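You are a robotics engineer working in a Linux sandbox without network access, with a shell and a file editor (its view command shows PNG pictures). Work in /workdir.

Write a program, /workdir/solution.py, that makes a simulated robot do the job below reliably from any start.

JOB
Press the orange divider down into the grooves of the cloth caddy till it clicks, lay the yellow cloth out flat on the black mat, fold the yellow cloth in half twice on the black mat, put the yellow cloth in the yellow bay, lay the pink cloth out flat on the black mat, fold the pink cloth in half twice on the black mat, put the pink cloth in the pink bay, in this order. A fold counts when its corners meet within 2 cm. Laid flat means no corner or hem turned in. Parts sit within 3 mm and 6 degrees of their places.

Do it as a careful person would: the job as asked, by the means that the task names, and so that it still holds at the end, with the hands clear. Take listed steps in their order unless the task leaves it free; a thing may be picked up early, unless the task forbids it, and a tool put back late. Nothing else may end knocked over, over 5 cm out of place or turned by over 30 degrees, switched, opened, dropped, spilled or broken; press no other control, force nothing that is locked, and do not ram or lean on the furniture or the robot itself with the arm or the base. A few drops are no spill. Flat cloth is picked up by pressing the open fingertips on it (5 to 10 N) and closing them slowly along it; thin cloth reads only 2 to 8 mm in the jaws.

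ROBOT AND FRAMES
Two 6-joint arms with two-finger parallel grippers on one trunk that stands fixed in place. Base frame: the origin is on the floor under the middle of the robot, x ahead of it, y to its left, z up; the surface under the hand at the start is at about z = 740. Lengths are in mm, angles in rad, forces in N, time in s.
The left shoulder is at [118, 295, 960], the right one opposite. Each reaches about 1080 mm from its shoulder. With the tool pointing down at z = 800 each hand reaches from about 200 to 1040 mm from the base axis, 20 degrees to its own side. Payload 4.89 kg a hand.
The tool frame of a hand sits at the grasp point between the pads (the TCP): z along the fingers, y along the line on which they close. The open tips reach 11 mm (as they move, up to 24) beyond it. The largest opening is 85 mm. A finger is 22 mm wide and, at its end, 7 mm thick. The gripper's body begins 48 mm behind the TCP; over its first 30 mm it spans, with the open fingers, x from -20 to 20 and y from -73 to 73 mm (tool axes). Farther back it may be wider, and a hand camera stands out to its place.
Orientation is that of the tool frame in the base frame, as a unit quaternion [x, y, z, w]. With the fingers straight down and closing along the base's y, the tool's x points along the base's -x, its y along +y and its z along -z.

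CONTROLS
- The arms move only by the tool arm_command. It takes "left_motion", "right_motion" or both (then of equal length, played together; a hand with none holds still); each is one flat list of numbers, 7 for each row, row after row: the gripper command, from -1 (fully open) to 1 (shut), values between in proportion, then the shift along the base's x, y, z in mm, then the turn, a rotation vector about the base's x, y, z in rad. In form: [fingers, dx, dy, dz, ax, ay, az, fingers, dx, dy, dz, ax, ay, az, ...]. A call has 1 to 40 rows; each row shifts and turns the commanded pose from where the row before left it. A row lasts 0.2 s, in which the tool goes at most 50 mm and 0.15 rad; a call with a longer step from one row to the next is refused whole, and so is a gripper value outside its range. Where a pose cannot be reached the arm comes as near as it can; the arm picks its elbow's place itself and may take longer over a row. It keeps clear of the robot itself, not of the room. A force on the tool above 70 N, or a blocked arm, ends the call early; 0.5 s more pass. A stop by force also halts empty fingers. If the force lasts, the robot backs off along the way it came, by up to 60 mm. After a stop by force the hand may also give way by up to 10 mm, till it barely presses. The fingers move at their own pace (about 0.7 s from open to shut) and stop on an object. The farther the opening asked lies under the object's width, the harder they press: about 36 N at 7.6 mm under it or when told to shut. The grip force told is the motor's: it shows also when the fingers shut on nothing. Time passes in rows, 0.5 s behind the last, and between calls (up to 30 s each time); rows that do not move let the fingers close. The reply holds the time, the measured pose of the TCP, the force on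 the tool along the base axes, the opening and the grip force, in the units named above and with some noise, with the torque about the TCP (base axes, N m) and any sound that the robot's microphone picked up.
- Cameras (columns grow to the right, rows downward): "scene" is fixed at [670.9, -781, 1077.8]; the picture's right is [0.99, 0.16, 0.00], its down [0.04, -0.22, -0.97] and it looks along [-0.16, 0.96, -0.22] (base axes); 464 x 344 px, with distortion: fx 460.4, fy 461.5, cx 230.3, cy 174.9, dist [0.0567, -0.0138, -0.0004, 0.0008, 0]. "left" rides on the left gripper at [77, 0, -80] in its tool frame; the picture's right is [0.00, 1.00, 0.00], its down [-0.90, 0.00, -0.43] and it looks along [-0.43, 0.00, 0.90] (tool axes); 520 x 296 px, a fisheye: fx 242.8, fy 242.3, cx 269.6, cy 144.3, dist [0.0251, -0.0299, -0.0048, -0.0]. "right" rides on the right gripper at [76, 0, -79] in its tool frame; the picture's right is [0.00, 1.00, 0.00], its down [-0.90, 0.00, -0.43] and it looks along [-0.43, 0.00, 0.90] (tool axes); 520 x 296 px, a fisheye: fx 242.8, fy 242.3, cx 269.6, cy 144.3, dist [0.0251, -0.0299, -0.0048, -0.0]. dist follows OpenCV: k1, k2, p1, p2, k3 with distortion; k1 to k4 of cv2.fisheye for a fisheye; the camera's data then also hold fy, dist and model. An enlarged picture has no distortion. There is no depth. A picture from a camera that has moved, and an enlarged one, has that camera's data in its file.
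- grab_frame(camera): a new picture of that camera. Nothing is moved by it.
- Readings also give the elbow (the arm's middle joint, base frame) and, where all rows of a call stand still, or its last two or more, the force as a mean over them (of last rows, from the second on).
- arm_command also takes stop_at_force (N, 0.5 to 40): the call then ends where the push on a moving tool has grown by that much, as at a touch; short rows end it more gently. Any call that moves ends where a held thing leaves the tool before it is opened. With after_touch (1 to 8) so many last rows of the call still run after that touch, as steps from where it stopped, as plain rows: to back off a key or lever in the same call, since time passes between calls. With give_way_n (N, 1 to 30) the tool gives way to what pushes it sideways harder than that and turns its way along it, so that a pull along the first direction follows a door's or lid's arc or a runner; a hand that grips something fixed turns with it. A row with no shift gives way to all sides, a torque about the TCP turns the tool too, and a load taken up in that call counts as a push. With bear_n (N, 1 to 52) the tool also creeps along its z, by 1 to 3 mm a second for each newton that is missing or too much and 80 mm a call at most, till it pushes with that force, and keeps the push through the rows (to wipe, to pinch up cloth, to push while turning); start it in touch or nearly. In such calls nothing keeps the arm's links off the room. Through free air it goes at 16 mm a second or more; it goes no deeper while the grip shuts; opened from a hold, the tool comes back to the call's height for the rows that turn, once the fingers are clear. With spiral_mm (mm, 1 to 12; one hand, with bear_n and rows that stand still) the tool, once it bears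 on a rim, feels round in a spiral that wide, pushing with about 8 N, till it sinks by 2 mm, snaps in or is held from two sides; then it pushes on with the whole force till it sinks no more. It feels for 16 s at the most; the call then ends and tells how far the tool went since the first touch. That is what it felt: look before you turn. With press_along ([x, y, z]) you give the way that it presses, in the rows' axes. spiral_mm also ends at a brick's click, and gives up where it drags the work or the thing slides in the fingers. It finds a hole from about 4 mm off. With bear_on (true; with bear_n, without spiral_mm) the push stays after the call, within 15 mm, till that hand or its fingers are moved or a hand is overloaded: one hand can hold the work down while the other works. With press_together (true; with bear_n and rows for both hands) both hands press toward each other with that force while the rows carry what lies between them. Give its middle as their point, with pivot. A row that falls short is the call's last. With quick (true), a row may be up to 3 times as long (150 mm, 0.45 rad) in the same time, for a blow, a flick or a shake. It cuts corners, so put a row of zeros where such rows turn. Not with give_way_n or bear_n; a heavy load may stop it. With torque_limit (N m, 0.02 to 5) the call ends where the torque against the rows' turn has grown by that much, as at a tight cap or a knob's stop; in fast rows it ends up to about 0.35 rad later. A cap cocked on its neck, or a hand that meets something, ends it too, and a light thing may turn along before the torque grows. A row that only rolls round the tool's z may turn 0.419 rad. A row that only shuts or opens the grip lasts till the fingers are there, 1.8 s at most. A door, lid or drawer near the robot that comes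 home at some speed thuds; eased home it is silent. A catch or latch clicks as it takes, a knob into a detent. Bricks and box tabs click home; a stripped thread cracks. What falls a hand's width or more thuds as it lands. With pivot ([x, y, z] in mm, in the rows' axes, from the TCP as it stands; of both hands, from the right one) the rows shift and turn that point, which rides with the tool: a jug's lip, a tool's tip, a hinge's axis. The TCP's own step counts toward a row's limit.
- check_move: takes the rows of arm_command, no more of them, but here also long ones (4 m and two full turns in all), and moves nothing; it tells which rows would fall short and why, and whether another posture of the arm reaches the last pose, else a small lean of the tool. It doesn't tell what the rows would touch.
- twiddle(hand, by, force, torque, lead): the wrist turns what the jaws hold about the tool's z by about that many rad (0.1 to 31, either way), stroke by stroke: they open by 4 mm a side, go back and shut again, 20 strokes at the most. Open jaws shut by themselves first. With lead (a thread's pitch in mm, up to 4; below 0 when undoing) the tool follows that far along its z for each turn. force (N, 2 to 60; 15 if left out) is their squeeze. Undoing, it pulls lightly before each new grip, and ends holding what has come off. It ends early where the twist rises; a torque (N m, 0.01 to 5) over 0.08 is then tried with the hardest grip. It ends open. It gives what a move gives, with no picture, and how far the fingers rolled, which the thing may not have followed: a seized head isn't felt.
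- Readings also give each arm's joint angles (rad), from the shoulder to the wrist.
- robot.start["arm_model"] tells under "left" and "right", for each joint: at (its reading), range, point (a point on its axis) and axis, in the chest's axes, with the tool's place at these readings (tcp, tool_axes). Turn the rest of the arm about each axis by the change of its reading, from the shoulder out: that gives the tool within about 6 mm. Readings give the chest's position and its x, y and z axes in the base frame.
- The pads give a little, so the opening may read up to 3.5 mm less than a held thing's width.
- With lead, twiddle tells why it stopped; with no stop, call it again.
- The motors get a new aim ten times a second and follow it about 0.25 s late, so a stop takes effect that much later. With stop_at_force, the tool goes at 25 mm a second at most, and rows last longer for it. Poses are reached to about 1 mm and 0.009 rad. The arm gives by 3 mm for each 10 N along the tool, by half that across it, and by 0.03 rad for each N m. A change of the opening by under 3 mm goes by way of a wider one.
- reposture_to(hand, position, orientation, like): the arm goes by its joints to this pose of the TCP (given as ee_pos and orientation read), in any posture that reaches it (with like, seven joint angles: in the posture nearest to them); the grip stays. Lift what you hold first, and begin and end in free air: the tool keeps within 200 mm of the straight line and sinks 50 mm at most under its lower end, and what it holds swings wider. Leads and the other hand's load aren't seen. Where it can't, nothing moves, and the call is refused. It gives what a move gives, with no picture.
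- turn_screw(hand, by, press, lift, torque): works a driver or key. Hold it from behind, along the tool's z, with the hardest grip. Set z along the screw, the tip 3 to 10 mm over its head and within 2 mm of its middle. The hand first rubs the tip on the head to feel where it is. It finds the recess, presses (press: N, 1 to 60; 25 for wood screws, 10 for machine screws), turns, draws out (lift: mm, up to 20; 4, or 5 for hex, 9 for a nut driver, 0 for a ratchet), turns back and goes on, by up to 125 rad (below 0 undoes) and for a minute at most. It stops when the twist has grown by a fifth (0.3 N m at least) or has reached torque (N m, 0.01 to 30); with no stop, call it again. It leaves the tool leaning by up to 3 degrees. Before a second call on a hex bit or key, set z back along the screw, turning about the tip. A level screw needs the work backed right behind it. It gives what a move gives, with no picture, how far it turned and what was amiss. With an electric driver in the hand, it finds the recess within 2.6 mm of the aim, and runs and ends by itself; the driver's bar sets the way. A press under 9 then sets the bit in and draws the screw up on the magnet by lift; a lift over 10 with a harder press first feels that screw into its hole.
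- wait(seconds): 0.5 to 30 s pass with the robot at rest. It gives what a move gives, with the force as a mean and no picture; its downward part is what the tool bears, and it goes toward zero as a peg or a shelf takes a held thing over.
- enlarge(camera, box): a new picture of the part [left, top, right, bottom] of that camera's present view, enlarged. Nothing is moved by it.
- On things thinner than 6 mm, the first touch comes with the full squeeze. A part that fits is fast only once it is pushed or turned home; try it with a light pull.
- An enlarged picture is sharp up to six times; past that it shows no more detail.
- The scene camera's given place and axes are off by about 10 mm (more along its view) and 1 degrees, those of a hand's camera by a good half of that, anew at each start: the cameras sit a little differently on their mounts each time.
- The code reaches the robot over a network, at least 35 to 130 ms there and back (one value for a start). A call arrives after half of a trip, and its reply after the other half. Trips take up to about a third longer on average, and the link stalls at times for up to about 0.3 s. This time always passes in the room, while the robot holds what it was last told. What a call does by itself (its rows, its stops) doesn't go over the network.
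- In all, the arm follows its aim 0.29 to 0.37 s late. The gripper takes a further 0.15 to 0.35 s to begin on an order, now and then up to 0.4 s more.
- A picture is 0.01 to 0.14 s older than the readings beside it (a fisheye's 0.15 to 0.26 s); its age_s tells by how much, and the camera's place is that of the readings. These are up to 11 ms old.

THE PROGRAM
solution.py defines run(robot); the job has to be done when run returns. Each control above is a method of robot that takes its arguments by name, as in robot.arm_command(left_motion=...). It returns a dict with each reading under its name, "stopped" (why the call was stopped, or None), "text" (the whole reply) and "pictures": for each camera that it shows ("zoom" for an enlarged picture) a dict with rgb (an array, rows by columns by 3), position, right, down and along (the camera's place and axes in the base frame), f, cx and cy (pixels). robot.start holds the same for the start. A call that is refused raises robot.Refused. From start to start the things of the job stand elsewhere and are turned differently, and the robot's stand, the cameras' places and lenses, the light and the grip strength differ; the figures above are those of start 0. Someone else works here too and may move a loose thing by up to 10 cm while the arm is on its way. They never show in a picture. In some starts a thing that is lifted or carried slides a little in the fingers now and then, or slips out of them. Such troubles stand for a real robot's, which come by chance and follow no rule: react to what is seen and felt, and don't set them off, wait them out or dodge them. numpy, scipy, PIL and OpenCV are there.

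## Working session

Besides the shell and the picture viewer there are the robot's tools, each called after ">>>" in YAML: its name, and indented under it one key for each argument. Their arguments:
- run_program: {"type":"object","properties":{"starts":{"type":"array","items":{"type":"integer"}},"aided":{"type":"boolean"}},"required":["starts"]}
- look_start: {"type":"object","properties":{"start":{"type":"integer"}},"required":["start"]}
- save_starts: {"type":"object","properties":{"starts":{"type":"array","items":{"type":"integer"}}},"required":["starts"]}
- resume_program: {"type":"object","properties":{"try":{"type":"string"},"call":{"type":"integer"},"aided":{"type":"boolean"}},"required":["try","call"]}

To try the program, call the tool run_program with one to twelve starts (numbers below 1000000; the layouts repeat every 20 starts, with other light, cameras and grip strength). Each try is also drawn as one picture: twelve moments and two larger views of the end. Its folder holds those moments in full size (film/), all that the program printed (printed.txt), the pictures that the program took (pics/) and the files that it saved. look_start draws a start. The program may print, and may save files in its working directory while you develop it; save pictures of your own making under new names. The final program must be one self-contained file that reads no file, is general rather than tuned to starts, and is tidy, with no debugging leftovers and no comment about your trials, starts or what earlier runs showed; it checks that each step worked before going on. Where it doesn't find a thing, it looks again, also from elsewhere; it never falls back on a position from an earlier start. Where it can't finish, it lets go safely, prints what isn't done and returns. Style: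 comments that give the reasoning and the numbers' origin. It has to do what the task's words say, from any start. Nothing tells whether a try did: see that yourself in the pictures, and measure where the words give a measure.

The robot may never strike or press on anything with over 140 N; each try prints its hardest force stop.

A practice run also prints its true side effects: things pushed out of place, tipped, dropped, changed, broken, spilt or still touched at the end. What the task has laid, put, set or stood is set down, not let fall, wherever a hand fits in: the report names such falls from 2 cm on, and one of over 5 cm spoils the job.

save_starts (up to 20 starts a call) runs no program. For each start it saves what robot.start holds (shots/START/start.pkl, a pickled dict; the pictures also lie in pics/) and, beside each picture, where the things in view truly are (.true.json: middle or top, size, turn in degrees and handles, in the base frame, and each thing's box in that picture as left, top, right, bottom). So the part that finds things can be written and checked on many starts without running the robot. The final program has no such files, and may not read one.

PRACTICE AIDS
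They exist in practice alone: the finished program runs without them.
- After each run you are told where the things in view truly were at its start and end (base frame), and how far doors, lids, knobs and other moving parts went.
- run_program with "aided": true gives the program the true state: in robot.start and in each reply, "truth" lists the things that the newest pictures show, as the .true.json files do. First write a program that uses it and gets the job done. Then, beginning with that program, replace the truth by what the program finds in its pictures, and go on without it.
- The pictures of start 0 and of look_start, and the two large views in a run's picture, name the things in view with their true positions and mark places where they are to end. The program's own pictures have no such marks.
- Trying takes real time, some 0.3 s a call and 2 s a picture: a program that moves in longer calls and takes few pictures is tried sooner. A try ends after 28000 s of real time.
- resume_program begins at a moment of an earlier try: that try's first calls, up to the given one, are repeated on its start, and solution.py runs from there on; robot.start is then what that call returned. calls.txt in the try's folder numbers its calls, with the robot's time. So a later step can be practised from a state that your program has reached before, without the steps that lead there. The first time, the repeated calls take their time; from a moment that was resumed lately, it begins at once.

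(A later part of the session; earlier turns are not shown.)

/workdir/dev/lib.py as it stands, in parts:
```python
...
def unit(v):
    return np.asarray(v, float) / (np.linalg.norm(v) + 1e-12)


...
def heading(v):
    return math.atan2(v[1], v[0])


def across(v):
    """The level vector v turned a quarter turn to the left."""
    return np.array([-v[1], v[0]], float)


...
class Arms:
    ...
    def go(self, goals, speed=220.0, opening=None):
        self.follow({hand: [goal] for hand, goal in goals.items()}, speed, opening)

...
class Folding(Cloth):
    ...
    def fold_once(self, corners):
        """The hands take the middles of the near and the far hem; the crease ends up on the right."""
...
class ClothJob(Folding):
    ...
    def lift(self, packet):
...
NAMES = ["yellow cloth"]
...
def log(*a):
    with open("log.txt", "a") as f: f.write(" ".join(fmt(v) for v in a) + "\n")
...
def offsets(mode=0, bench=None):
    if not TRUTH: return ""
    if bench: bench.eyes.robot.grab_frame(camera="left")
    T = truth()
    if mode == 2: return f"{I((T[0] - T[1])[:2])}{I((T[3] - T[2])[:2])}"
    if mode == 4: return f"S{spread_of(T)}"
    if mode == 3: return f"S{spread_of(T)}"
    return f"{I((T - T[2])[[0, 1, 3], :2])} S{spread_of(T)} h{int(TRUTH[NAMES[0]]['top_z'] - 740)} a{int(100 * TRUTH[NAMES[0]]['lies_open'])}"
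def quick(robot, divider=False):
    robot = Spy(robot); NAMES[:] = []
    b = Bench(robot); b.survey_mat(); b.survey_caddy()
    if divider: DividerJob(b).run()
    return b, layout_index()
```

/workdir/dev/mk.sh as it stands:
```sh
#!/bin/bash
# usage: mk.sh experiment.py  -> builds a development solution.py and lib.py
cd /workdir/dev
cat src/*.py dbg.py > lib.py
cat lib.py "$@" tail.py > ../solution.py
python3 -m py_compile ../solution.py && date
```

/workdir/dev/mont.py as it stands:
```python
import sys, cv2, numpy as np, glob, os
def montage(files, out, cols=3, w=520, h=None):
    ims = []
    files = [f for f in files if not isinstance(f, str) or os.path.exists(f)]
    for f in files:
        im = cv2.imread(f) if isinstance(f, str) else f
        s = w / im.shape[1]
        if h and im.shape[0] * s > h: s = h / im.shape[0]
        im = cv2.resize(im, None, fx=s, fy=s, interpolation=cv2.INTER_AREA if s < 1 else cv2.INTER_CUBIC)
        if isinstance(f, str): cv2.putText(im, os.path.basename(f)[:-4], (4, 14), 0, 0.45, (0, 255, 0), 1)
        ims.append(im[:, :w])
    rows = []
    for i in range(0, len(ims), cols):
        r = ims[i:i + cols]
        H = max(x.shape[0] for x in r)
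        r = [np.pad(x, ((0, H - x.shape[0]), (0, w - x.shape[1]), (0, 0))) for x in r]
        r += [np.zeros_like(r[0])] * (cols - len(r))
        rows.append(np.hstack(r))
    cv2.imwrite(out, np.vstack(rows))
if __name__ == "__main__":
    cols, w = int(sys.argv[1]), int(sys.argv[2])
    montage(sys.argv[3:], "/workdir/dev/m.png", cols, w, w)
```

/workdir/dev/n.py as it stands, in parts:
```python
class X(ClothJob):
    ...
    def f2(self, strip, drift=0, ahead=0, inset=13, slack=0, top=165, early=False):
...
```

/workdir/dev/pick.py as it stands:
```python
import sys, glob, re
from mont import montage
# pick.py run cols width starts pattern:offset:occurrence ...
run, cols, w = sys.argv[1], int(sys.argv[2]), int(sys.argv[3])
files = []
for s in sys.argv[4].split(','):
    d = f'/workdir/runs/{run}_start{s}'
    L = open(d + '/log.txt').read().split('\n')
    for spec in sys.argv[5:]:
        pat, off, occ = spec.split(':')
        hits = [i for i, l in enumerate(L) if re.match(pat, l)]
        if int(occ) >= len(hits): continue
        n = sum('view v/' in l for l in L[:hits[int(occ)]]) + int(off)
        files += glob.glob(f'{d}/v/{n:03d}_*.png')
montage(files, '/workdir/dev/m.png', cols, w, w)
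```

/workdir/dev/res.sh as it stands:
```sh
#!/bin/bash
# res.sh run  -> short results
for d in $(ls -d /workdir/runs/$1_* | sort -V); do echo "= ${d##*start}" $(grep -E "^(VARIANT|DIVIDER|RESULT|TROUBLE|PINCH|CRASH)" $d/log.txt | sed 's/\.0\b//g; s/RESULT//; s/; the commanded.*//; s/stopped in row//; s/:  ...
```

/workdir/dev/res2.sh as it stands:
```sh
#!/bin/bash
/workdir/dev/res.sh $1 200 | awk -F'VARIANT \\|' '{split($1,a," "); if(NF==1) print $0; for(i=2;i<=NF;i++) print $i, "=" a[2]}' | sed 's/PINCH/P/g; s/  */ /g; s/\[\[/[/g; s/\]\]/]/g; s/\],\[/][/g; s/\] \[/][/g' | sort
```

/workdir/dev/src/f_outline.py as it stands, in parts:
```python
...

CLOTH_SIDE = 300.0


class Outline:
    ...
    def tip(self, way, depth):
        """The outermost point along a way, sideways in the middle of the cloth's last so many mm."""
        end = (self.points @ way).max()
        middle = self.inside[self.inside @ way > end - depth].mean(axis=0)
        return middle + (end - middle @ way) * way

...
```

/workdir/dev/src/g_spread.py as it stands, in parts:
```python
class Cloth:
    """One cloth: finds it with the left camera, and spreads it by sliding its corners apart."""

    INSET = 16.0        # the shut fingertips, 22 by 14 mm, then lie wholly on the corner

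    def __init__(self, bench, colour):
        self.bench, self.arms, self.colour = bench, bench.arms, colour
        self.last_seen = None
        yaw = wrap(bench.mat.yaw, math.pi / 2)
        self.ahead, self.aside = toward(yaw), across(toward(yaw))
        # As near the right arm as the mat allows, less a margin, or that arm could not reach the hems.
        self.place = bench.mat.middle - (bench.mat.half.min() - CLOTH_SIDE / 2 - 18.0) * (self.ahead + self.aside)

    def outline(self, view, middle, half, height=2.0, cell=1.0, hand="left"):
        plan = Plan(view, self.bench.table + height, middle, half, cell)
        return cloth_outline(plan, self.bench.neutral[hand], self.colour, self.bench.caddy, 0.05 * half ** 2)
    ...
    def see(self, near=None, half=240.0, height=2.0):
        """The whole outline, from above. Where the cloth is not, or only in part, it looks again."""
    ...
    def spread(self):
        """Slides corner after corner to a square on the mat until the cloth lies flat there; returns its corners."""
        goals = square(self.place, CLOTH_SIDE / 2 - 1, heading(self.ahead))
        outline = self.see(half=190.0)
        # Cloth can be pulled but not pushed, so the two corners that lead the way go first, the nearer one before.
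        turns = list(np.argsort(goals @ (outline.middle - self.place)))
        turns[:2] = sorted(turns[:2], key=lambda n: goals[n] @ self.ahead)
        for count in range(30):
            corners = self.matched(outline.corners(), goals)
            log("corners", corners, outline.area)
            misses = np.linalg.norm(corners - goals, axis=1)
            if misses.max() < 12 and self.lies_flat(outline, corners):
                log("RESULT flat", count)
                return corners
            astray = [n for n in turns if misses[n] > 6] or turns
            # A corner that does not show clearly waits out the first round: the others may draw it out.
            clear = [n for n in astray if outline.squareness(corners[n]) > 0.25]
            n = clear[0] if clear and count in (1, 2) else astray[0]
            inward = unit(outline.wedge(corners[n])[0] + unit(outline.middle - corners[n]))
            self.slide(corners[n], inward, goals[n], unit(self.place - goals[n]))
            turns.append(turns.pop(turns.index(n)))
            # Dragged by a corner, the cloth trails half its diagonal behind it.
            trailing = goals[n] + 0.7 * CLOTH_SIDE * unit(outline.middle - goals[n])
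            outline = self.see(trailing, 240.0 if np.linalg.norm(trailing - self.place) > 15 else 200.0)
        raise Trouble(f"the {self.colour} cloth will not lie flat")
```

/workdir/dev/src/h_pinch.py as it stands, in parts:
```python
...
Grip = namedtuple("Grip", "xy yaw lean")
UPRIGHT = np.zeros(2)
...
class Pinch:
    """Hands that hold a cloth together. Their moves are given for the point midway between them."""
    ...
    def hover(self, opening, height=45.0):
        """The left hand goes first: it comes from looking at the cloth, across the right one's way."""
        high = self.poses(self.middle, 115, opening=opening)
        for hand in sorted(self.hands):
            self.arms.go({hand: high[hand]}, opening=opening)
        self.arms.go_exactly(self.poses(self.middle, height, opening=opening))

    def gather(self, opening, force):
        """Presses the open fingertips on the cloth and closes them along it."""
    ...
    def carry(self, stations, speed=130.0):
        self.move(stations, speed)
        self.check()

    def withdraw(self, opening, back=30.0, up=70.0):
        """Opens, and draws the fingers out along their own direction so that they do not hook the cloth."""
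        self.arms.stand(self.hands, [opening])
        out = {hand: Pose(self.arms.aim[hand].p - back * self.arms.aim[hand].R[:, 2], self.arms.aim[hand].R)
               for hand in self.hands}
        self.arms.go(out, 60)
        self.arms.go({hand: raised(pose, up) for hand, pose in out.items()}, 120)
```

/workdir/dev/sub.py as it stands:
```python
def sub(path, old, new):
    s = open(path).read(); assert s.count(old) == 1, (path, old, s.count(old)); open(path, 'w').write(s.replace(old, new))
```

```bash
cd /workdir/dev; mv src/h_pinch.py src/g_pinch.py; mv src/g_spread.py src/h_spread.py; cat > ed.py <<'E'
from sub import sub
sub('src/g_pinch.py', '''    def withdraw(self''', '''    def lay_out(self, way, depth):
        """Lets a cloth that hangs so deep land, draws it out along a way till the hands are at their grips, and lets go."""
        # The hands travel 50 mm farther than they sink, which pulls out the end that lands first.
        self.carry([(self.middle - (depth + 50) * way, depth + 20)], 180)
        self.carry([(self.middle - (0.7 * depth + 20) * way, 0.7 * depth), (self.middle - 0.2 * depth * way, 0.15 * depth),
                    (self.middle, 6)])
        self.withdraw(36.0)

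    def withdraw(self''')
E
python3 ed.py
cat >> src/h_spread.py <<'E'

    def hang(self, grips, height):
        """Pinches the top ply alone, which narrow jaws do where they touch no other, and lifts it."""
        pinch = Pinch(self.bench, grips)
        pinch.hover(30.0, 60)
        pinch.gather(30.0, 6)
        pinch.carry([(pinch.middle, height)])

    def lay_lengthwise(self):
        """Lets the cloth hang free from the left hand, and lays it along the mat's diagonal."""
        way = unit(self.ahead + self.aside)
        depth = CLOTH_DIAGONAL - self.HOLD_IN
        # Halfway round first, so that the wrist takes the side on which it has room.
        Pinch(self.bench, {"left": Grip(self.place, heading(way) - math.pi / 2, UPRIGHT)}).carry(
            [(self.yard - 150 * way, depth + 30)], 180)
        Pinch(self.bench, {"left": Grip(self.yard + 177 * way, heading(way), UPRIGHT)}).lay_out(way, depth)
        return self.see(self.yard, 240)

    def shake_out(self, outline):
        """Opens a cloth that is folded or tangled in any way."""
        def grip(out, yaw):
            return Grip(outline.tip(out, 2 * self.HOLD_IN) - self.HOLD_IN * out, yaw, UPRIGHT)

        way = unit(self.ahead + self.aside)
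        side, yaw = across(way), heading(way)
        for out in (way, -way, -way, -way):
            if np.ptp(outline.points @ way) > CLOTH_DIAGONAL - 35 and np.ptp(outline.points @ side) < 300:
                break
            self.hang({"left": grip(out, heading(out))}, 150)
            outline = self.lay_lengthwise()
            log("RESULT kite", int(np.ptp(outline.points @ way)), int(np.ptp(outline.points @ side)))
        ends = {"right": grip(-way, yaw), "left": grip(way, yaw)}
        self.hang(ends, 150)
        half = np.linalg.norm(ends["left"].xy - ends["right"].xy) / 2 - 3
        Pinch(self.bench, {"right": Grip(self.yard - half * way, yaw, UPRIGHT),
                           "left": Grip(self.yard + half * way, yaw, UPRIGHT)}).lay_out(-side, CLOTH_DIAGONAL / 2 + 15)
        outline = self.see(self.yard, 240)
        log("RESULT tri", int(outline.area / 900))
        self.hang({"right": grip(-way, yaw), "left": grip(side, heading(-side))}, 150)
        half = CLOTH_DIAGONAL / 2 - self.HOLD_IN - 8
        Pinch(self.bench, {"right": Grip(self.yard - half * way, yaw, UPRIGHT),
                           "left": Grip(self.yard + half * side, heading(-side), UPRIGHT)}).lay_out(-self.ahead, CLOTH_SIDE - 10)
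        self.last_seen = self.yard
E
cat > ed.py <<'E'
from sub import sub
sub('src/h_spread.py', '''(self.ahead + self.aside)

    def outline''', '''(self.ahead + self.aside)
        self.yard = bench.mat.middle - 50.0 * self.ahead

    def outline''')
sub('src/h_spread.py', '''wholly on the corner
''', '''wholly on the corner
    HOLD_IN = 35.0
''')
sub('src/h_spread.py', 'for count in range(30):', 'for count in range(14):')
sub('src/f_outline.py', 'CLOTH_SIDE = 300.0\n', 'CLOTH_SIDE = 300.0\nCLOTH_DIAGONAL = CLOTH_SIDE * math.sqrt(2)\n')
E
python3 ed.py
cat > e32.py <<'E'
def run(robot):
    b, k = quick(robot)
    NAMES[:] = ["yellow cloth"]; f = X(b, "yellow"); v = k % 4
    log("VARIANT |", f"V{v} E{k // 4 % 2}", "y")
    o = f.fold_once(f.spread())
    f.INS = (9,) if v == 2 else (.7, -.5, -1.5)
    if v: o = f.f2(o, early=True)
    if v == 3:
        f.lift(o); p = Pinch(b, {"left": Grip(f.yard, -.8, UPRIGHT)}); p.carry([(f.yard, 200), (f.yard, 25)]); p.withdraw(40.); o = f.see(f.yard)
    f.shake_out(o)
    log("RESULT open", int(f.see().area / 900), offsets()[-8:])
    f.INS = (.7, -.5, -1.5)
    f.f2(f.fold_once(f.spread()), early=True)
E
./mk.sh n.py e32.py
```

```text
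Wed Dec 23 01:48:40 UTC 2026
```

>>> run_program:
  starts: [320,321,322,323,324,325,326,327,328,329,330,331]
  aided: true

```text
start 320: the program ran to its end; ended at 434 s after 273 calls; force stops 0; side effects: wipe yellow is still touched; picture: runs/041_start320/film.png
truly, at the start (base frame, mm): handled divider middle [620.0, -181.0, 788.0], turned 3.0 degrees; yellow cloth middle [630.0, 671.0, 755.0], its own corners [[554.0, 775.0, 747.0], [554.0, 568.0, 744.0], [705.0, 582.0, 741.0], [712.0, 776.0, 741.0]], 36% lying open; black mat top [730.0, 330.0, 740.0], turned 90.0 degrees; yellow bay top [828.0, 0.0, 744.0], turned 90.0 degrees; pink cloth middle [831.0, 671.0, 754.0], its own corners [[723.0, 769.0, 743.0], [744.0, 578.0, 741.0], [887.0, 573.0, 741.0], [900.0, 764.0, 741.0]], 37% lying open; pink bay top [632.0, 0.0, 744.0], turned 90.0 degrees; cloth caddy middle [730.0, 0.0, 760.0], turned -90.0 degrees; divider stand middle [620.0, -181.0, 751.0], turned 3.0 degrees; silicone spacer middle [380.0, -305.0, 749.0], turned -90.0 degrees; carriage plate middle [540.0, -370.0, 762.0], turned -90.0 degrees
truly, at the end (base frame, mm): handled divider middle [620.0, -181.0, 788.0], turned 3.0 degrees; yellow cloth middle [663.0, 354.0, 748.0], its own corners [[727.0, 464.0, 741.0], [648.0, 433.0, 742.0], [568.0, 221.0, 741.0], [579.0, 244.0, 755.0]], 30% lying open; black mat top [730.0, 330.0, 740.0], turned 90.0 degrees; yellow bay top [828.0, 0.0, 744.0], turned 90.0 degrees; pink cloth middle [831.0, 670.0, 754.0], its own corners [[723.0, 769.0, 743.0], [747.0, 572.0, 741.0], [887.0, 573.0, 741.0], [900.0, 764.0, 741.0]], 38% lying open; pink bay top [632.0, 0.0, 744.0], turned 90.0 degrees; cloth caddy middle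 [730.0, 0.0, 760.0], turned -90.0 degrees

start 321: the program ran to its end; ended at 258 s after 174 calls; force stops 0; side effects: wipe yellow is still touched; picture: runs/041_start321/film.png
truly, at the start (base frame, mm): handled divider middle [673.0, -190.0, 788.0], turned 20.0 degrees; yellow cloth middle [630.0, 671.0, 755.0], its own corners [[554.0, 775.0, 747.0], [554.0, 568.0, 744.0], [705.0, 582.0, 741.0], [712.0, 776.0, 741.0]], 36% lying open; black mat top [730.0, 330.0, 740.0], turned 90.0 degrees; yellow bay top [828.0, 0.0, 744.0], turned 90.0 degrees; pink cloth middle [831.0, 671.0, 754.0], its own corners [[723.0, 769.0, 743.0], [744.0, 578.0, 741.0], [887.0, 573.0, 741.0], [900.0, 764.0, 741.0]], 37% lying open; pink bay top [632.0, 0.0, 744.0], turned 90.0 degrees; cloth caddy middle [730.0, 0.0, 760.0], turned -90.0 degrees; divider stand middle [673.0, -190.0, 751.0], turned 20.0 degrees
truly, at the end (base frame, mm): handled divider middle [673.0, -190.0, 788.0], turned 20.0 degrees; yellow cloth middle [625.0, 249.0, 746.0], its own corners [[691.0, 325.0, 741.0], [697.0, 318.0, 742.0], [694.0, 310.0, 755.0], [690.0, 315.0, 754.0]], 25% lying open; black mat top [730.0, 330.0, 740.0], turned 90.0 degrees; yellow bay top [828.0, 0.0, 744.0], turned 90.0 degrees; pink cloth middle [831.0, 670.0, 754.0], its own corners [[723.0, 769.0, 743.0], [747.0, 573.0, 741.0], [887.0, 573.0, 741.0], [900.0, 764.0, 741.0]], 38% lying open; pink bay top [632.0, 0.0, 744.0], turned 90.0 degrees; silicone spacer middle [380.0, -305.0, 749.0], turned -90.0 degrees; silicone spacer middle [392.0, -355.0, 749.0], turned -90.0 degrees; cloth caddy middle [730.0, 0.0, 760.0], turned -90.0 degrees; carriage plate middle [540.0, -370.0, 762.0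], turned -90.0 degrees; silicone spacer middle [380.0, -405.0, 749.0], turned -90.0 degrees; divider stand middle [673.0, -190.0, 751.0], turned 20.0 degrees; silicone spacer middle [392.0, -455.0, 749.0], turned -90.0 degrees; belt clamp middle [380.0, -530.0, 749.0], turned -96.0 degrees

start 322: the program ran to its end; ended at 308 s after 205 calls; force stops 0; side effects: wipe yellow is still touched; picture: runs/041_start322/film.png
truly, at the start (base frame, mm): handled divider middle [620.0, -191.0, 788.0], turned 12.0 degrees; yellow cloth middle [630.0, 671.0, 755.0], its own corners [[554.0, 775.0, 747.0], [554.0, 568.0, 744.0], [705.0, 582.0, 741.0], [712.0, 776.0, 741.0]], 36% lying open; black mat top [730.0, 330.0, 740.0], turned 90.0 degrees; yellow bay top [828.0, 0.0, 744.0], turned 90.0 degrees; pink cloth middle [831.0, 671.0, 754.0], its own corners [[723.0, 769.0, 743.0], [744.0, 578.0, 741.0], [887.0, 573.0, 741.0], [900.0, 764.0, 741.0]], 37% lying open; pink bay top [632.0, 0.0, 744.0], turned 90.0 degrees; cloth caddy middle [730.0, 0.0, 760.0], turned -90.0 degrees; divider stand middle [620.0, -191.0, 751.0], turned 12.0 degrees; silicone spacer middle [380.0, -305.0, 749.0], turned -90.0 degrees
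truly, at the end (base frame, mm): handled divider middle [620.0, -191.0, 788.0], turned 12.0 degrees; yellow cloth middle [635.0, 225.0, 748.0], its own corners [[694.0, 320.0, 741.0], [750.0, 155.0, 741.0], [722.0, 271.0, 742.0], [695.0, 307.0, 743.0]], 33% lying open; black mat top [730.0, 330.0, 740.0], turned 90.0 degrees; yellow bay top [828.0, 0.0, 744.0], turned 90.0 degrees; pink cloth middle [831.0, 670.0, 754.0], its own corners [[723.0, 769.0, 743.0], [747.0, 572.0, 741.0], [887.0, 573.0, 741.0], [900.0, 764.0, 741.0]], 38% lying open; pink bay top [632.0, 0.0, 744.0], turned 90.0 degrees; silicone spacer middle [380.0, -305.0, 749.0], turned -90.0 degrees; cloth caddy middle [730.0, 0.0, 760.0], turned -90.0 degrees; silicone spacer middle [392.0, -355.0, 749.0], turned -90.0 degrees; carriage plate middle [540.0, -370.0, 762.0], turned -90.0 degrees; divider stand middle [620.0, -191.0, 751.0], turned 12.0 degrees; silicone spacer middle [380.0, -405.0, 749.0], turned -90.0 degrees; silicone spacer middle [392.0, -455.0, 749.0], turned -90.0 degrees; belt clamp middle [380.0, -530.0, 749.0], turned -96.0 degrees

start 323: the program ran to its end; ended at 371 s after 228 calls; force stops 0; side effects: wipe yellow is still touched; picture: runs/041_start323/film.png
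truly, at the start (base frame, mm): handled divider middle [780.0, -194.0, 788.0], turned 11.0 degrees; yellow cloth middle [630.0, 671.0, 755.0], its own corners [[554.0, 775.0, 747.0], [553.0, 568.0, 744.0], [705.0, 582.0, 741.0], [712.0, 776.0, 741.0]], 36% lying open; black mat top [730.0, 330.0, 740.0], turned 90.0 degrees; yellow bay top [828.0, 0.0, 744.0], turned 90.0 degrees; pink cloth middle [831.0, 671.0, 754.0], its own corners [[723.0, 769.0, 743.0], [744.0, 579.0, 741.0], [886.0, 574.0, 741.0], [900.0, 764.0, 741.0]], 37% lying open; pink bay top [632.0, 0.0, 744.0], turned 90.0 degrees; cloth caddy middle [730.0, 0.0, 760.0], turned -90.0 degrees; divider stand middle [780.0, -194.0, 751.0], turned 11.0 degrees
truly, at the end (base frame, mm): handled divider middle [780.0, -194.0, 788.0], turned 11.0 degrees; yellow cloth middle [720.0, 353.0, 751.0], its own corners [[673.0, 419.0, 742.0], [779.0, 436.0, 750.0], [651.0, 291.0, 754.0], [686.0, 232.0, 741.0]], 40% lying open; black mat top [730.0, 330.0, 740.0], turned 90.0 degrees; yellow bay top [828.0, 0.0, 744.0], turned 90.0 degrees; pink cloth middle [831.0, 671.0, 754.0], its own corners [[723.0, 770.0, 743.0], [747.0, 572.0, 741.0], [886.0, 574.0, 741.0], [900.0, 764.0, 741.0]], 38% lying open; pink bay top [632.0, 0.0, 744.0], turned 90.0 degrees; silicone spacer middle [380.0, -305.0, 749.0], turned -90.0 degrees; cloth caddy middle [730.0, 0.0, 760.0], turned -90.0 degrees; silicone spacer middle [392.0, -355.0, 749.0], turned -90.0 degrees; carriage plate middle [540.0, -370.0, 762.0], turned -90.0 degrees; silicone spacer middle [380.0, -405.0, 749.0], turned -90.0 degrees; silicone spacer middle [392.0, -455.0, 749.0], turned -90.0 degrees; belt clamp middle [380.0, -530.0, 749.0], turned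 -96.0 degrees; divider stand middle [780.0, -194.0, 751.0], turned 11.0 degrees

start 324: the program ran to its end; ended at 200 s after 140 calls; force stops 0; side effects: none; picture: runs/041_start324/film.png
truly, at the start (base frame, mm): handled divider middle [726.0, -195.0, 788.0], turned -13.0 degrees; yellow cloth middle [630.0, 671.0, 755.0], its own corners [[554.0, 775.0, 747.0], [554.0, 568.0, 744.0], [705.0, 582.0, 741.0], [712.0, 776.0, 741.0]], 36% lying open; black mat top [730.0, 330.0, 740.0], turned 90.0 degrees; yellow bay top [828.0, 0.0, 744.0], turned 90.0 degrees; pink cloth middle [831.0, 671.0, 754.0], its own corners [[723.0, 769.0, 743.0], [744.0, 578.0, 741.0], [887.0, 573.0, 741.0], [900.0, 764.0, 741.0]], 37% lying open; pink bay top [632.0, 0.0, 744.0], turned 90.0 degrees; cloth caddy middle [730.0, 0.0, 760.0], turned -90.0 degrees; divider stand middle [726.0, -195.0, 751.0], turned -13.0 degrees
truly, at the end (base frame, mm): handled divider middle [726.0, -195.0, 788.0], turned -13.0 degrees; yellow cloth middle [705.0, 269.0, 751.0], its own corners [[699.0, 353.0, 741.0], [563.0, 308.0, 741.0], [798.0, 354.0, 741.0], [772.0, 356.0, 741.0]], 35% lying open; black mat top [730.0, 330.0, 740.0], turned 90.0 degrees; yellow bay top [828.0, 0.0, 744.0], turned 90.0 degrees; pink cloth middle [831.0, 670.0, 754.0], its own corners [[723.0, 769.0, 743.0], [747.0, 572.0, 741.0], [887.0, 573.0, 741.0], [900.0, 764.0, 741.0]], 38% lying open; pink bay top [632.0, 0.0, 744.0], turned 90.0 degrees; silicone spacer middle [380.0, -305.0, 749.0], turned -90.0 degrees; silicone spacer middle [392.0, -355.0, 749.0], turned -90.0 degrees; carriage plate middle [540.0, -370.0, 762.0], turned -90.0 degrees; silicone spacer middle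 [380.0, -405.0, 749.0], turned -90.0 degrees; silicone spacer middle [392.0, -455.0, 749.0], turned -90.0 degrees; divider stand middle [726.0, -195.0, 751.0], turned -13.0 degrees; cloth caddy middle [730.0, 0.0, 760.0], turned -90.0 degrees; belt clamp middle [380.0, -530.0, 749.0], turned -96.0 degrees

start 325: the program ran to its end; ended at 272 s after 186 calls; force stops 0; side effects: none; picture: runs/041_start325/film.png
truly, at the start (base frame, mm): handled divider middle [632.0, -183.0, 788.0], turned 22.0 degrees; yellow cloth middle [630.0, 671.0, 755.0], its own corners [[554.0, 775.0, 747.0], [553.0, 568.0, 744.0], [705.0, 582.0, 741.0], [712.0, 776.0, 741.0]], 36% lying open; black mat top [730.0, 330.0, 740.0], turned 90.0 degrees; yellow bay top [828.0, 0.0, 744.0], turned 90.0 degrees; pink cloth middle [831.0, 671.0, 754.0], its own corners [[723.0, 769.0, 743.0], [744.0, 579.0, 741.0], [886.0, 574.0, 741.0], [900.0, 764.0, 741.0]], 37% lying open; pink bay top [632.0, 0.0, 744.0], turned 90.0 degrees; cloth caddy middle [730.0, 0.0, 760.0], turned -90.0 degrees; divider stand middle [632.0, -183.0, 751.0], turned 22.0 degrees
truly, at the end (base frame, mm): handled divider middle [632.0, -183.0, 788.0], turned 22.0 degrees; yellow cloth middle [587.0, 269.0, 761.0], its own corners [[529.0, 255.0, 743.0], [669.0, 291.0, 744.0], [521.0, 304.0, 741.0], [596.0, 320.0, 756.0]], 22% lying open; black mat top [730.0, 330.0, 740.0], turned 90.0 degrees; yellow bay top [828.0, 0.0, 744.0], turned 90.0 degrees; pink cloth middle [831.0, 671.0, 754.0], its own corners [[723.0, 769.0, 743.0], [747.0, 572.0, 741.0], [886.0, 574.0, 741.0], [900.0, 764.0, 741.0]], 38% lying open; pink bay top [632.0, 0.0, 744.0], turned 90.0 degrees; silicone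 spacer middle [380.0, -305.0, 749.0], turned -90.0 degrees; silicone spacer middle [392.0, -355.0, 749.0], turned -90.0 degrees; carriage plate middle [540.0, -370.0, 762.0], turned -90.0 degrees; divider stand middle [632.0, -183.0, 751.0], turned 22.0 degrees; silicone spacer middle [380.0, -405.0, 749.0], turned -90.0 degrees; silicone spacer middle [392.0, -455.0, 749.0], turned -90.0 degrees; belt clamp middle [380.0, -530.0, 749.0], turned -96.0 degrees; cloth caddy middle [730.0, 0.0, 760.0], turned -90.0 degrees

start 326: the program ran to its end; ended at 318 s after 223 calls; force stops 0; side effects: wipe yellow is still touched; picture: runs/041_start326/film.png
truly, at the start (base frame, mm): handled divider middle [607.0, -171.0, 788.0], turned -6.0 degrees; yellow cloth middle [630.0, 671.0, 755.0], its own corners [[554.0, 775.0, 747.0], [554.0, 568.0, 744.0], [705.0, 582.0, 741.0], [712.0, 776.0, 741.0]], 36% lying open; black mat top [730.0, 330.0, 740.0], turned 90.0 degrees; yellow bay top [828.0, 0.0, 744.0], turned 90.0 degrees; pink cloth middle [831.0, 671.0, 754.0], its own corners [[723.0, 769.0, 743.0], [744.0, 578.0, 741.0], [887.0, 573.0, 741.0], [900.0, 764.0, 741.0]], 37% lying open; pink bay top [632.0, 0.0, 744.0], turned 90.0 degrees; cloth caddy middle [730.0, 0.0, 760.0], turned -90.0 degrees; divider stand middle [607.0, -171.0, 751.0], turned -6.0 degrees
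truly, at the end (base frame, mm): handled divider middle [607.0, -171.0, 788.0], turned -6.0 degrees; yellow cloth middle [615.0, 255.0, 746.0], its own corners [[661.0, 336.0, 741.0], [673.0, 331.0, 741.0], [676.0, 325.0, 742.0], [676.0, 331.0, 743.0]], 24% lying open; black mat top [730.0, 330.0, 740.0], turned 90.0 degrees; yellow bay top [828.0, 0.0, 744.0], turned 90.0 degrees; pink cloth middle [831.0, 670.0, 754.0], its own corners [[723.0, 769.0, 743.0], [747.0, 572.0, 741.0], [887.0, 573.0, 741.0], [900.0, 764.0, 741.0]], 38% lying open; silicone spacer middle [380.0, -305.0, 749.0], turned -90.0 degrees; silicone spacer middle [392.0, -355.0, 749.0], turned -90.0 degrees; cloth caddy middle [730.0, 0.0, 760.0], turned -90.0 degrees; divider stand middle [607.0, -171.0, 751.0], turned -6.0 degrees; carriage plate middle [540.0, -370.0, 762.0], turned -90.0 degrees; silicone spacer middle [380.0, -405.0, 749.0], turned -90.0 degrees; silicone spacer middle [392.0, -455.0, 749.0], turned -90.0 degrees; belt clamp middle [380.0, -530.0, 749.0], turned -96.0 degrees

start 327: the program ran to its end; ended at 317 s after 202 calls; force stops 0; side effects: wipe yellow is still touched; picture: runs/041_start327/film.png
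truly, at the start (base frame, mm): handled divider middle [612.0, -170.0, 788.0], turned 1.0 degrees; yellow cloth middle [630.0, 671.0, 755.0], its own corners [[554.0, 775.0, 747.0], [554.0, 568.0, 744.0], [705.0, 582.0, 741.0], [712.0, 776.0, 741.0]], 36% lying open; black mat top [730.0, 330.0, 740.0], turned 90.0 degrees; yellow bay top [828.0, 0.0, 744.0], turned 90.0 degrees; pink cloth middle [831.0, 671.0, 754.0], its own corners [[723.0, 769.0, 743.0], [744.0, 578.0, 741.0], [887.0, 573.0, 741.0], [900.0, 764.0, 741.0]], 37% lying open; pink bay top [632.0, 0.0, 744.0], turned 90.0 degrees; cloth caddy middle [730.0, 0.0, 760.0], turned -90.0 degrees; divider stand middle [612.0, -170.0, 751.0], turned 1.0 degrees
truly, at the end (base frame, mm): handled divider middle [612.0, -170.0, 788.0], turned 1.0 degrees; yellow cloth middle [697.0, 353.0, 749.0], its own corners [[576.0, 303.0, 744.0], [584.0, 245.0, 741.0], [646.0, 340.0, 741.0], [752.0, 430.0, 741.0]], 40% lying open; black mat top [730.0, 330.0, 740.0], turned 90.0 degrees; yellow bay top [828.0, 0.0, 744.0], turned 90.0 degrees; pink cloth middle [831.0, 670.0, 754.0], its own corners [[723.0, 769.0, 743.0], [747.0, 572.0, 741.0], [887.0, 573.0, 741.0], [900.0, 764.0, 741.0]], 38% lying open; pink bay top [632.0, 0.0, 744.0], turned 90.0 degrees; cloth caddy middle [730.0, 0.0, 760.0], turned -90.0 degrees; silicone spacer middle [380.0, -305.0, 749.0], turned -90.0 degrees; silicone spacer middle [392.0, -355.0, 749.0], turned -90.0 degrees; divider stand middle [612.0, -170.0, 751.0], turned 1.0 degrees; carriage plate middle [540.0, -370.0, 762.0], turned -90.0 degrees; carriage rest middle [540.0, -370.0, 747.0], turned -90.0 degrees; silicone spacer middle [380.0, -405.0, 749.0], turned -90.0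 degrees; silicone spacer middle [392.0, -455.0, 749.0], turned -90.0 degrees; belt clamp middle [380.0, -530.0, 749.0], turned -96.0 degrees

start 328: the program ran to its end; ended at 224 s after 159 calls; force stops 0; side effects: none; picture: runs/041_start328/film.png
truly, at the start (base frame, mm): handled divider middle [648.0, -204.0, 788.0], turned -6.0 degrees; yellow cloth middle [630.0, 671.0, 755.0], its own corners [[554.0, 775.0, 747.0], [554.0, 568.0, 744.0], [705.0, 582.0, 741.0], [712.0, 776.0, 741.0]], 36% lying open; black mat top [730.0, 330.0, 740.0], turned 90.0 degrees; yellow bay top [828.0, 0.0, 744.0], turned 90.0 degrees; pink cloth middle [831.0, 671.0, 754.0], its own corners [[723.0, 769.0, 743.0], [744.0, 578.0, 741.0], [887.0, 573.0, 741.0], [900.0, 764.0, 741.0]], 37% lying open; pink bay top [632.0, 0.0, 744.0], turned 90.0 degrees; cloth caddy middle [730.0, 0.0, 760.0], turned -90.0 degrees
truly, at the end (base frame, mm): handled divider middle [648.0, -204.0, 788.0], turned -6.0 degrees; yellow cloth middle [711.0, 249.0, 742.0], its own corners [[561.0, 333.0, 745.0], [563.0, 326.0, 741.0], [860.0, 310.0, 741.0], [859.0, 311.0, 742.0]], 51% lying open; black mat top [730.0, 330.0, 740.0], turned 90.0 degrees; yellow bay top [828.0, 0.0, 744.0], turned 90.0 degrees; pink cloth middle [831.0, 670.0, 754.0], its own corners [[723.0, 769.0, 743.0], [747.0, 572.0, 741.0], [887.0, 573.0, 741.0], [900.0, 764.0, 741.0]], 38% lying open; pink bay top [632.0, 0.0, 744.0], turned 90.0 degrees; silicone spacer middle [380.0, -305.0, 749.0], turned -90.0 degrees; silicone spacer middle [392.0, -355.0, 749.0], turned -90.0 degrees; carriage plate middle [540.0, -370.0, 762.0], turned -90.0 degrees; silicone spacer middle [380.0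, -405.0, 749.0], turned -90.0 degrees; divider stand middle [648.0, -204.0, 751.0], turned -6.0 degrees; cloth caddy middle [730.0, 0.0, 760.0], turned -90.0 degrees; silicone spacer middle [392.0, -455.0, 749.0], turned -90.0 degrees; belt clamp middle [380.0, -530.0, 749.0], turned -96.0 degrees

start 329: the program ran to its end; ended at 365 s after 247 calls; force stops 0; side effects: wipe yellow is still touched; picture: runs/041_start329/film.png
truly, at the start (base frame, mm): handled divider middle [644.0, -167.0, 788.0], turned -18.0 degrees; yellow cloth middle [630.0, 671.0, 755.0], its own corners [[554.0, 775.0, 747.0], [553.0, 568.0, 744.0], [705.0, 582.0, 741.0], [712.0, 776.0, 741.0]], 36% lying open; black mat top [730.0, 330.0, 740.0], turned 90.0 degrees; yellow bay top [828.0, 0.0, 744.0], turned 90.0 degrees; pink cloth middle [831.0, 671.0, 754.0], its own corners [[723.0, 769.0, 743.0], [744.0, 579.0, 741.0], [886.0, 574.0, 741.0], [900.0, 764.0, 741.0]], 37% lying open; pink bay top [632.0, 0.0, 744.0], turned 90.0 degrees; cloth caddy middle [730.0, 0.0, 760.0], turned -90.0 degrees; divider stand middle [644.0, -167.0, 751.0], turned -18.0 degrees
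truly, at the end (base frame, mm): handled divider middle [644.0, -167.0, 788.0], turned -18.0 degrees; yellow cloth middle [844.0, 227.0, 858.0], its own corners [[830.0, 307.0, 787.0], [842.0, 300.0, 784.0], [855.0, 296.0, 784.0], [851.0, 276.0, 785.0]], 9% lying open; black mat top [730.0, 330.0, 740.0], turned 90.0 degrees; yellow bay top [828.0, 0.0, 744.0], turned 90.0 degrees; pink cloth middle [831.0, 671.0, 754.0], its own corners [[723.0, 770.0, 743.0], [746.0, 573.0, 741.0], [886.0, 574.0, 741.0], [900.0, 764.0, 741.0]], 38% lying open; pink bay top [632.0, 0.0, 744.0], turned 90.0 degrees; cloth caddy middle [730.0, 0.0, 760.0], turned -90.0 degrees; divider stand middle [644.0, -167.0, 751.0], turned -18.0 degrees

start 330: the program ran to its end; ended at 363 s after 244 calls; force stops 0; side effects: none; picture: runs/041_start330/film.png
truly, at the start (base frame, mm): handled divider middle [707.0, -206.0, 788.0], turned -4.0 degrees; yellow cloth middle [630.0, 671.0, 755.0], its own corners [[554.0, 775.0, 747.0], [554.0, 568.0, 744.0], [705.0, 582.0, 741.0], [712.0, 776.0, 741.0]], 36% lying open; black mat top [730.0, 330.0, 740.0], turned 90.0 degrees; yellow bay top [828.0, 0.0, 744.0], turned 90.0 degrees; pink cloth middle [831.0, 671.0, 754.0], its own corners [[723.0, 769.0, 743.0], [744.0, 578.0, 741.0], [887.0, 573.0, 741.0], [900.0, 764.0, 741.0]], 37% lying open; pink bay top [632.0, 0.0, 744.0], turned 90.0 degrees; cloth caddy middle [730.0, 0.0, 760.0], turned -90.0 degrees; divider stand middle [707.0, -206.0, 751.0], turned -4.0 degrees
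truly, at the end (base frame, mm): handled divider middle [707.0, -206.0, 788.0], turned -4.0 degrees; yellow cloth middle [563.0, 223.0, 761.0], its own corners [[524.0, 287.0, 741.0], [593.0, 177.0, 743.0], [538.0, 282.0, 746.0], [588.0, 327.0, 741.0]], 25% lying open; black mat top [730.0, 330.0, 740.0], turned 90.0 degrees; yellow bay top [828.0, 0.0, 744.0], turned 90.0 degrees; pink cloth middle [831.0, 670.0, 754.0], its own corners [[723.0, 769.0, 743.0], [747.0, 573.0, 741.0], [887.0, 573.0, 741.0], [900.0, 764.0, 741.0]], 38% lying open; pink bay top [632.0, 0.0, 744.0], turned 90.0 degrees; silicone spacer middle [380.0, -305.0, 749.0], turned -90.0 degrees; silicone spacer middle [392.0, -355.0, 749.0], turned -90.0 degrees; carriage plate middle [540.0, -370.0, 762.0], turned -90.0 degrees; silicone spacer middle [380.0, -405.0, 749.0], turned -90.0 degrees; silicone spacer middle [392.0, -455.0, 749.0], turned -90.0 degrees; divider stand middle [707.0, -206.0, 751.0], turned -4.0 degrees; belt clamp middle [380.0, -530.0, 749.0], turned -96.0 degrees; cloth caddy middle [730.0, 0.0, 760.0], turned -90.0 degrees

start 331: the program ran to its end; ended at 471 s after 271 calls; force stops 0; side effects: wipe yellow is still touched; picture: runs/041_start331/film.png
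truly, at the start (base frame, mm): handled divider middle [750.0, -177.0, 788.0], turned -26.0 degrees; yellow cloth middle [630.0, 671.0, 755.0], its own corners [[554.0, 775.0, 747.0], [554.0, 568.0, 744.0], [705.0, 582.0, 741.0], [712.0, 776.0, 741.0]], 36% lying open; black mat top [730.0, 330.0, 740.0], turned 90.0 degrees; yellow bay top [828.0, 0.0, 744.0], turned 90.0 degrees; pink cloth middle [831.0, 671.0, 754.0], its own corners [[723.0, 769.0, 743.0], [744.0, 578.0, 741.0], [887.0, 573.0, 741.0], [900.0, 764.0, 741.0]], 37% lying open; pink bay top [632.0, 0.0, 744.0], turned 90.0 degrees; cloth caddy middle [730.0, 0.0, 760.0], turned -90.0 degrees; divider stand middle [750.0, -177.0, 751.0], turned -26.0 degrees; silicone spacer middle [380.0, -305.0, 749.0], turned -90.0 degrees
truly, at the end (base frame, mm): handled divider middle [750.0, -177.0, 788.0], turned -26.0 degrees; yellow cloth middle [906.0, 430.0, 885.0], its own corners [[891.0, 425.0, 804.0], [883.0, 444.0, 1017.0], [878.0, 446.0, 805.0], [936.0, 395.0, 743.0]], 15% lying open; black mat top [730.0, 330.0, 740.0], turned 90.0 degrees; yellow bay top [828.0, 0.0, 744.0], turned 90.0 degrees; pink cloth middle [831.0, 670.0, 754.0], its own corners [[723.0, 769.0, 743.0], [747.0, 571.0, 741.0], [887.0, 573.0, 741.0], [900.0, 764.0, 741.0]], 38% lying open; pink bay top [632.0, 0.0, 744.0], turned 90.0 degrees; cloth caddy middle [730.0, 0.0, 760.0], turned -90.0 degrees
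```

```bash
cd /workdir/dev; ./res2.sh 041 | sed 's/flat [0-9]* //; s/ P [0-9.]* [0-9.]*//; s/\( f1 [^ ]*\) [0-9 ]*/\1 /g' | cut -c1-330; python3 pick.py 041 9 170 320,324,328,321,325,329,322,326,330,323,327,331 "RESULT kite:0:0" "RESULT tri:0:0" "RESULT open:0:0"
```

```text
 V0 E0 y f1 [-3,8][-1,1] P 3.4 kite 284 137 P 3.6 kite 293 155 P 2.8 kite 309 127 P 4.4 kite 310 150 P 3.9 3.9 tri 27 P 3.4 0.1 CRASH Trouble('the cloth is not in the hand') =320
 V0 E0 y f1 [-4,7][-2,2] P 0.9 CRASH Trouble('the cloth is not in the hand') =328
 V0 E1 y f1 [-4,5][-2,1] P 1.7 CRASH Trouble(' 8 (left hand) lost =324
 V1 E0 y f1 [-2,9][0,2] P 3.5 4.4 f2 [-8,11][-1,3][-8,5] S13 h20 a27 158 P 0.8 CRASH Trouble('the cloth is not in the hand') =321
 V1 E0 y f1 [5,8][4,-19] P 2.3 2.4 re [1,5][5,-25] P 3.8 2.3 CRASH Trouble('the cloth is not in the hand') =329
 V1 E1 y f1 [-4,7][-2,1] P 3.5 4.9 f2 [-47,3][-16,4][2,0] S49 h23 a26 151 P 1.1 CRASH Trouble(' 11 (left hand) lost =325
 V2 E0 y f1 [-5,8][-4,4] P 3.6 7 f2 [-39,67][19,-113][-40,52] S189 h34 a36 136 P 0 CRASH Trouble('the cloth is not in the hand') =322
 V2 E0 y f1 [-4,6][-1,3] P 4.1 5.2 f2 [-16,24][0,12][-5,9] S28 h17 a28 167 P 1.6 CRASH Trouble(' 12 (left hand) lost =330
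 V2 E1 y f1 [-7,6][-2,4] P 3.5 4.4 f2 [-20,16][-5,8][4,3] S27 h21 a27 156 P 0.4 CRASH Trouble('the cloth is not in the hand') =326
 V3 E0 y f1 [-2,7][-2,2] P 4.1 2.7 f2 [-7,9][1,6][-3,7] S11 h23 a27 154 P 6.4 z S19 P 3.9 kite 298 150 P 2.9 kite 387 172 P 2.6 kite 393 128 P 4 4.2 tri 46 P 1.2 3.3 CRASH Trouble(' 11 (right hand) lost =331
 V3 E0 y f1 [-2,7][1,2] P 4.1 3.8 f2 [-2,10][0,3][-2,5] S10 h17 a27 156 P 4.3 z S18 P 6.6 kite 260 173 P 2.6 kite 304 154 P 0.1 CRASH Trouble('the cloth is not in the hand') =323
 V3 E1 y f1 [-1,8][0,0] P 3.5 4.6 f2 [-9,12][1,6][1,1] S15 h18 a27 161 P 3.9 z S20 P 1.6 kite 324 189 P 0.1 CRASH Trouble('the cloth is not in the hand') =327
```

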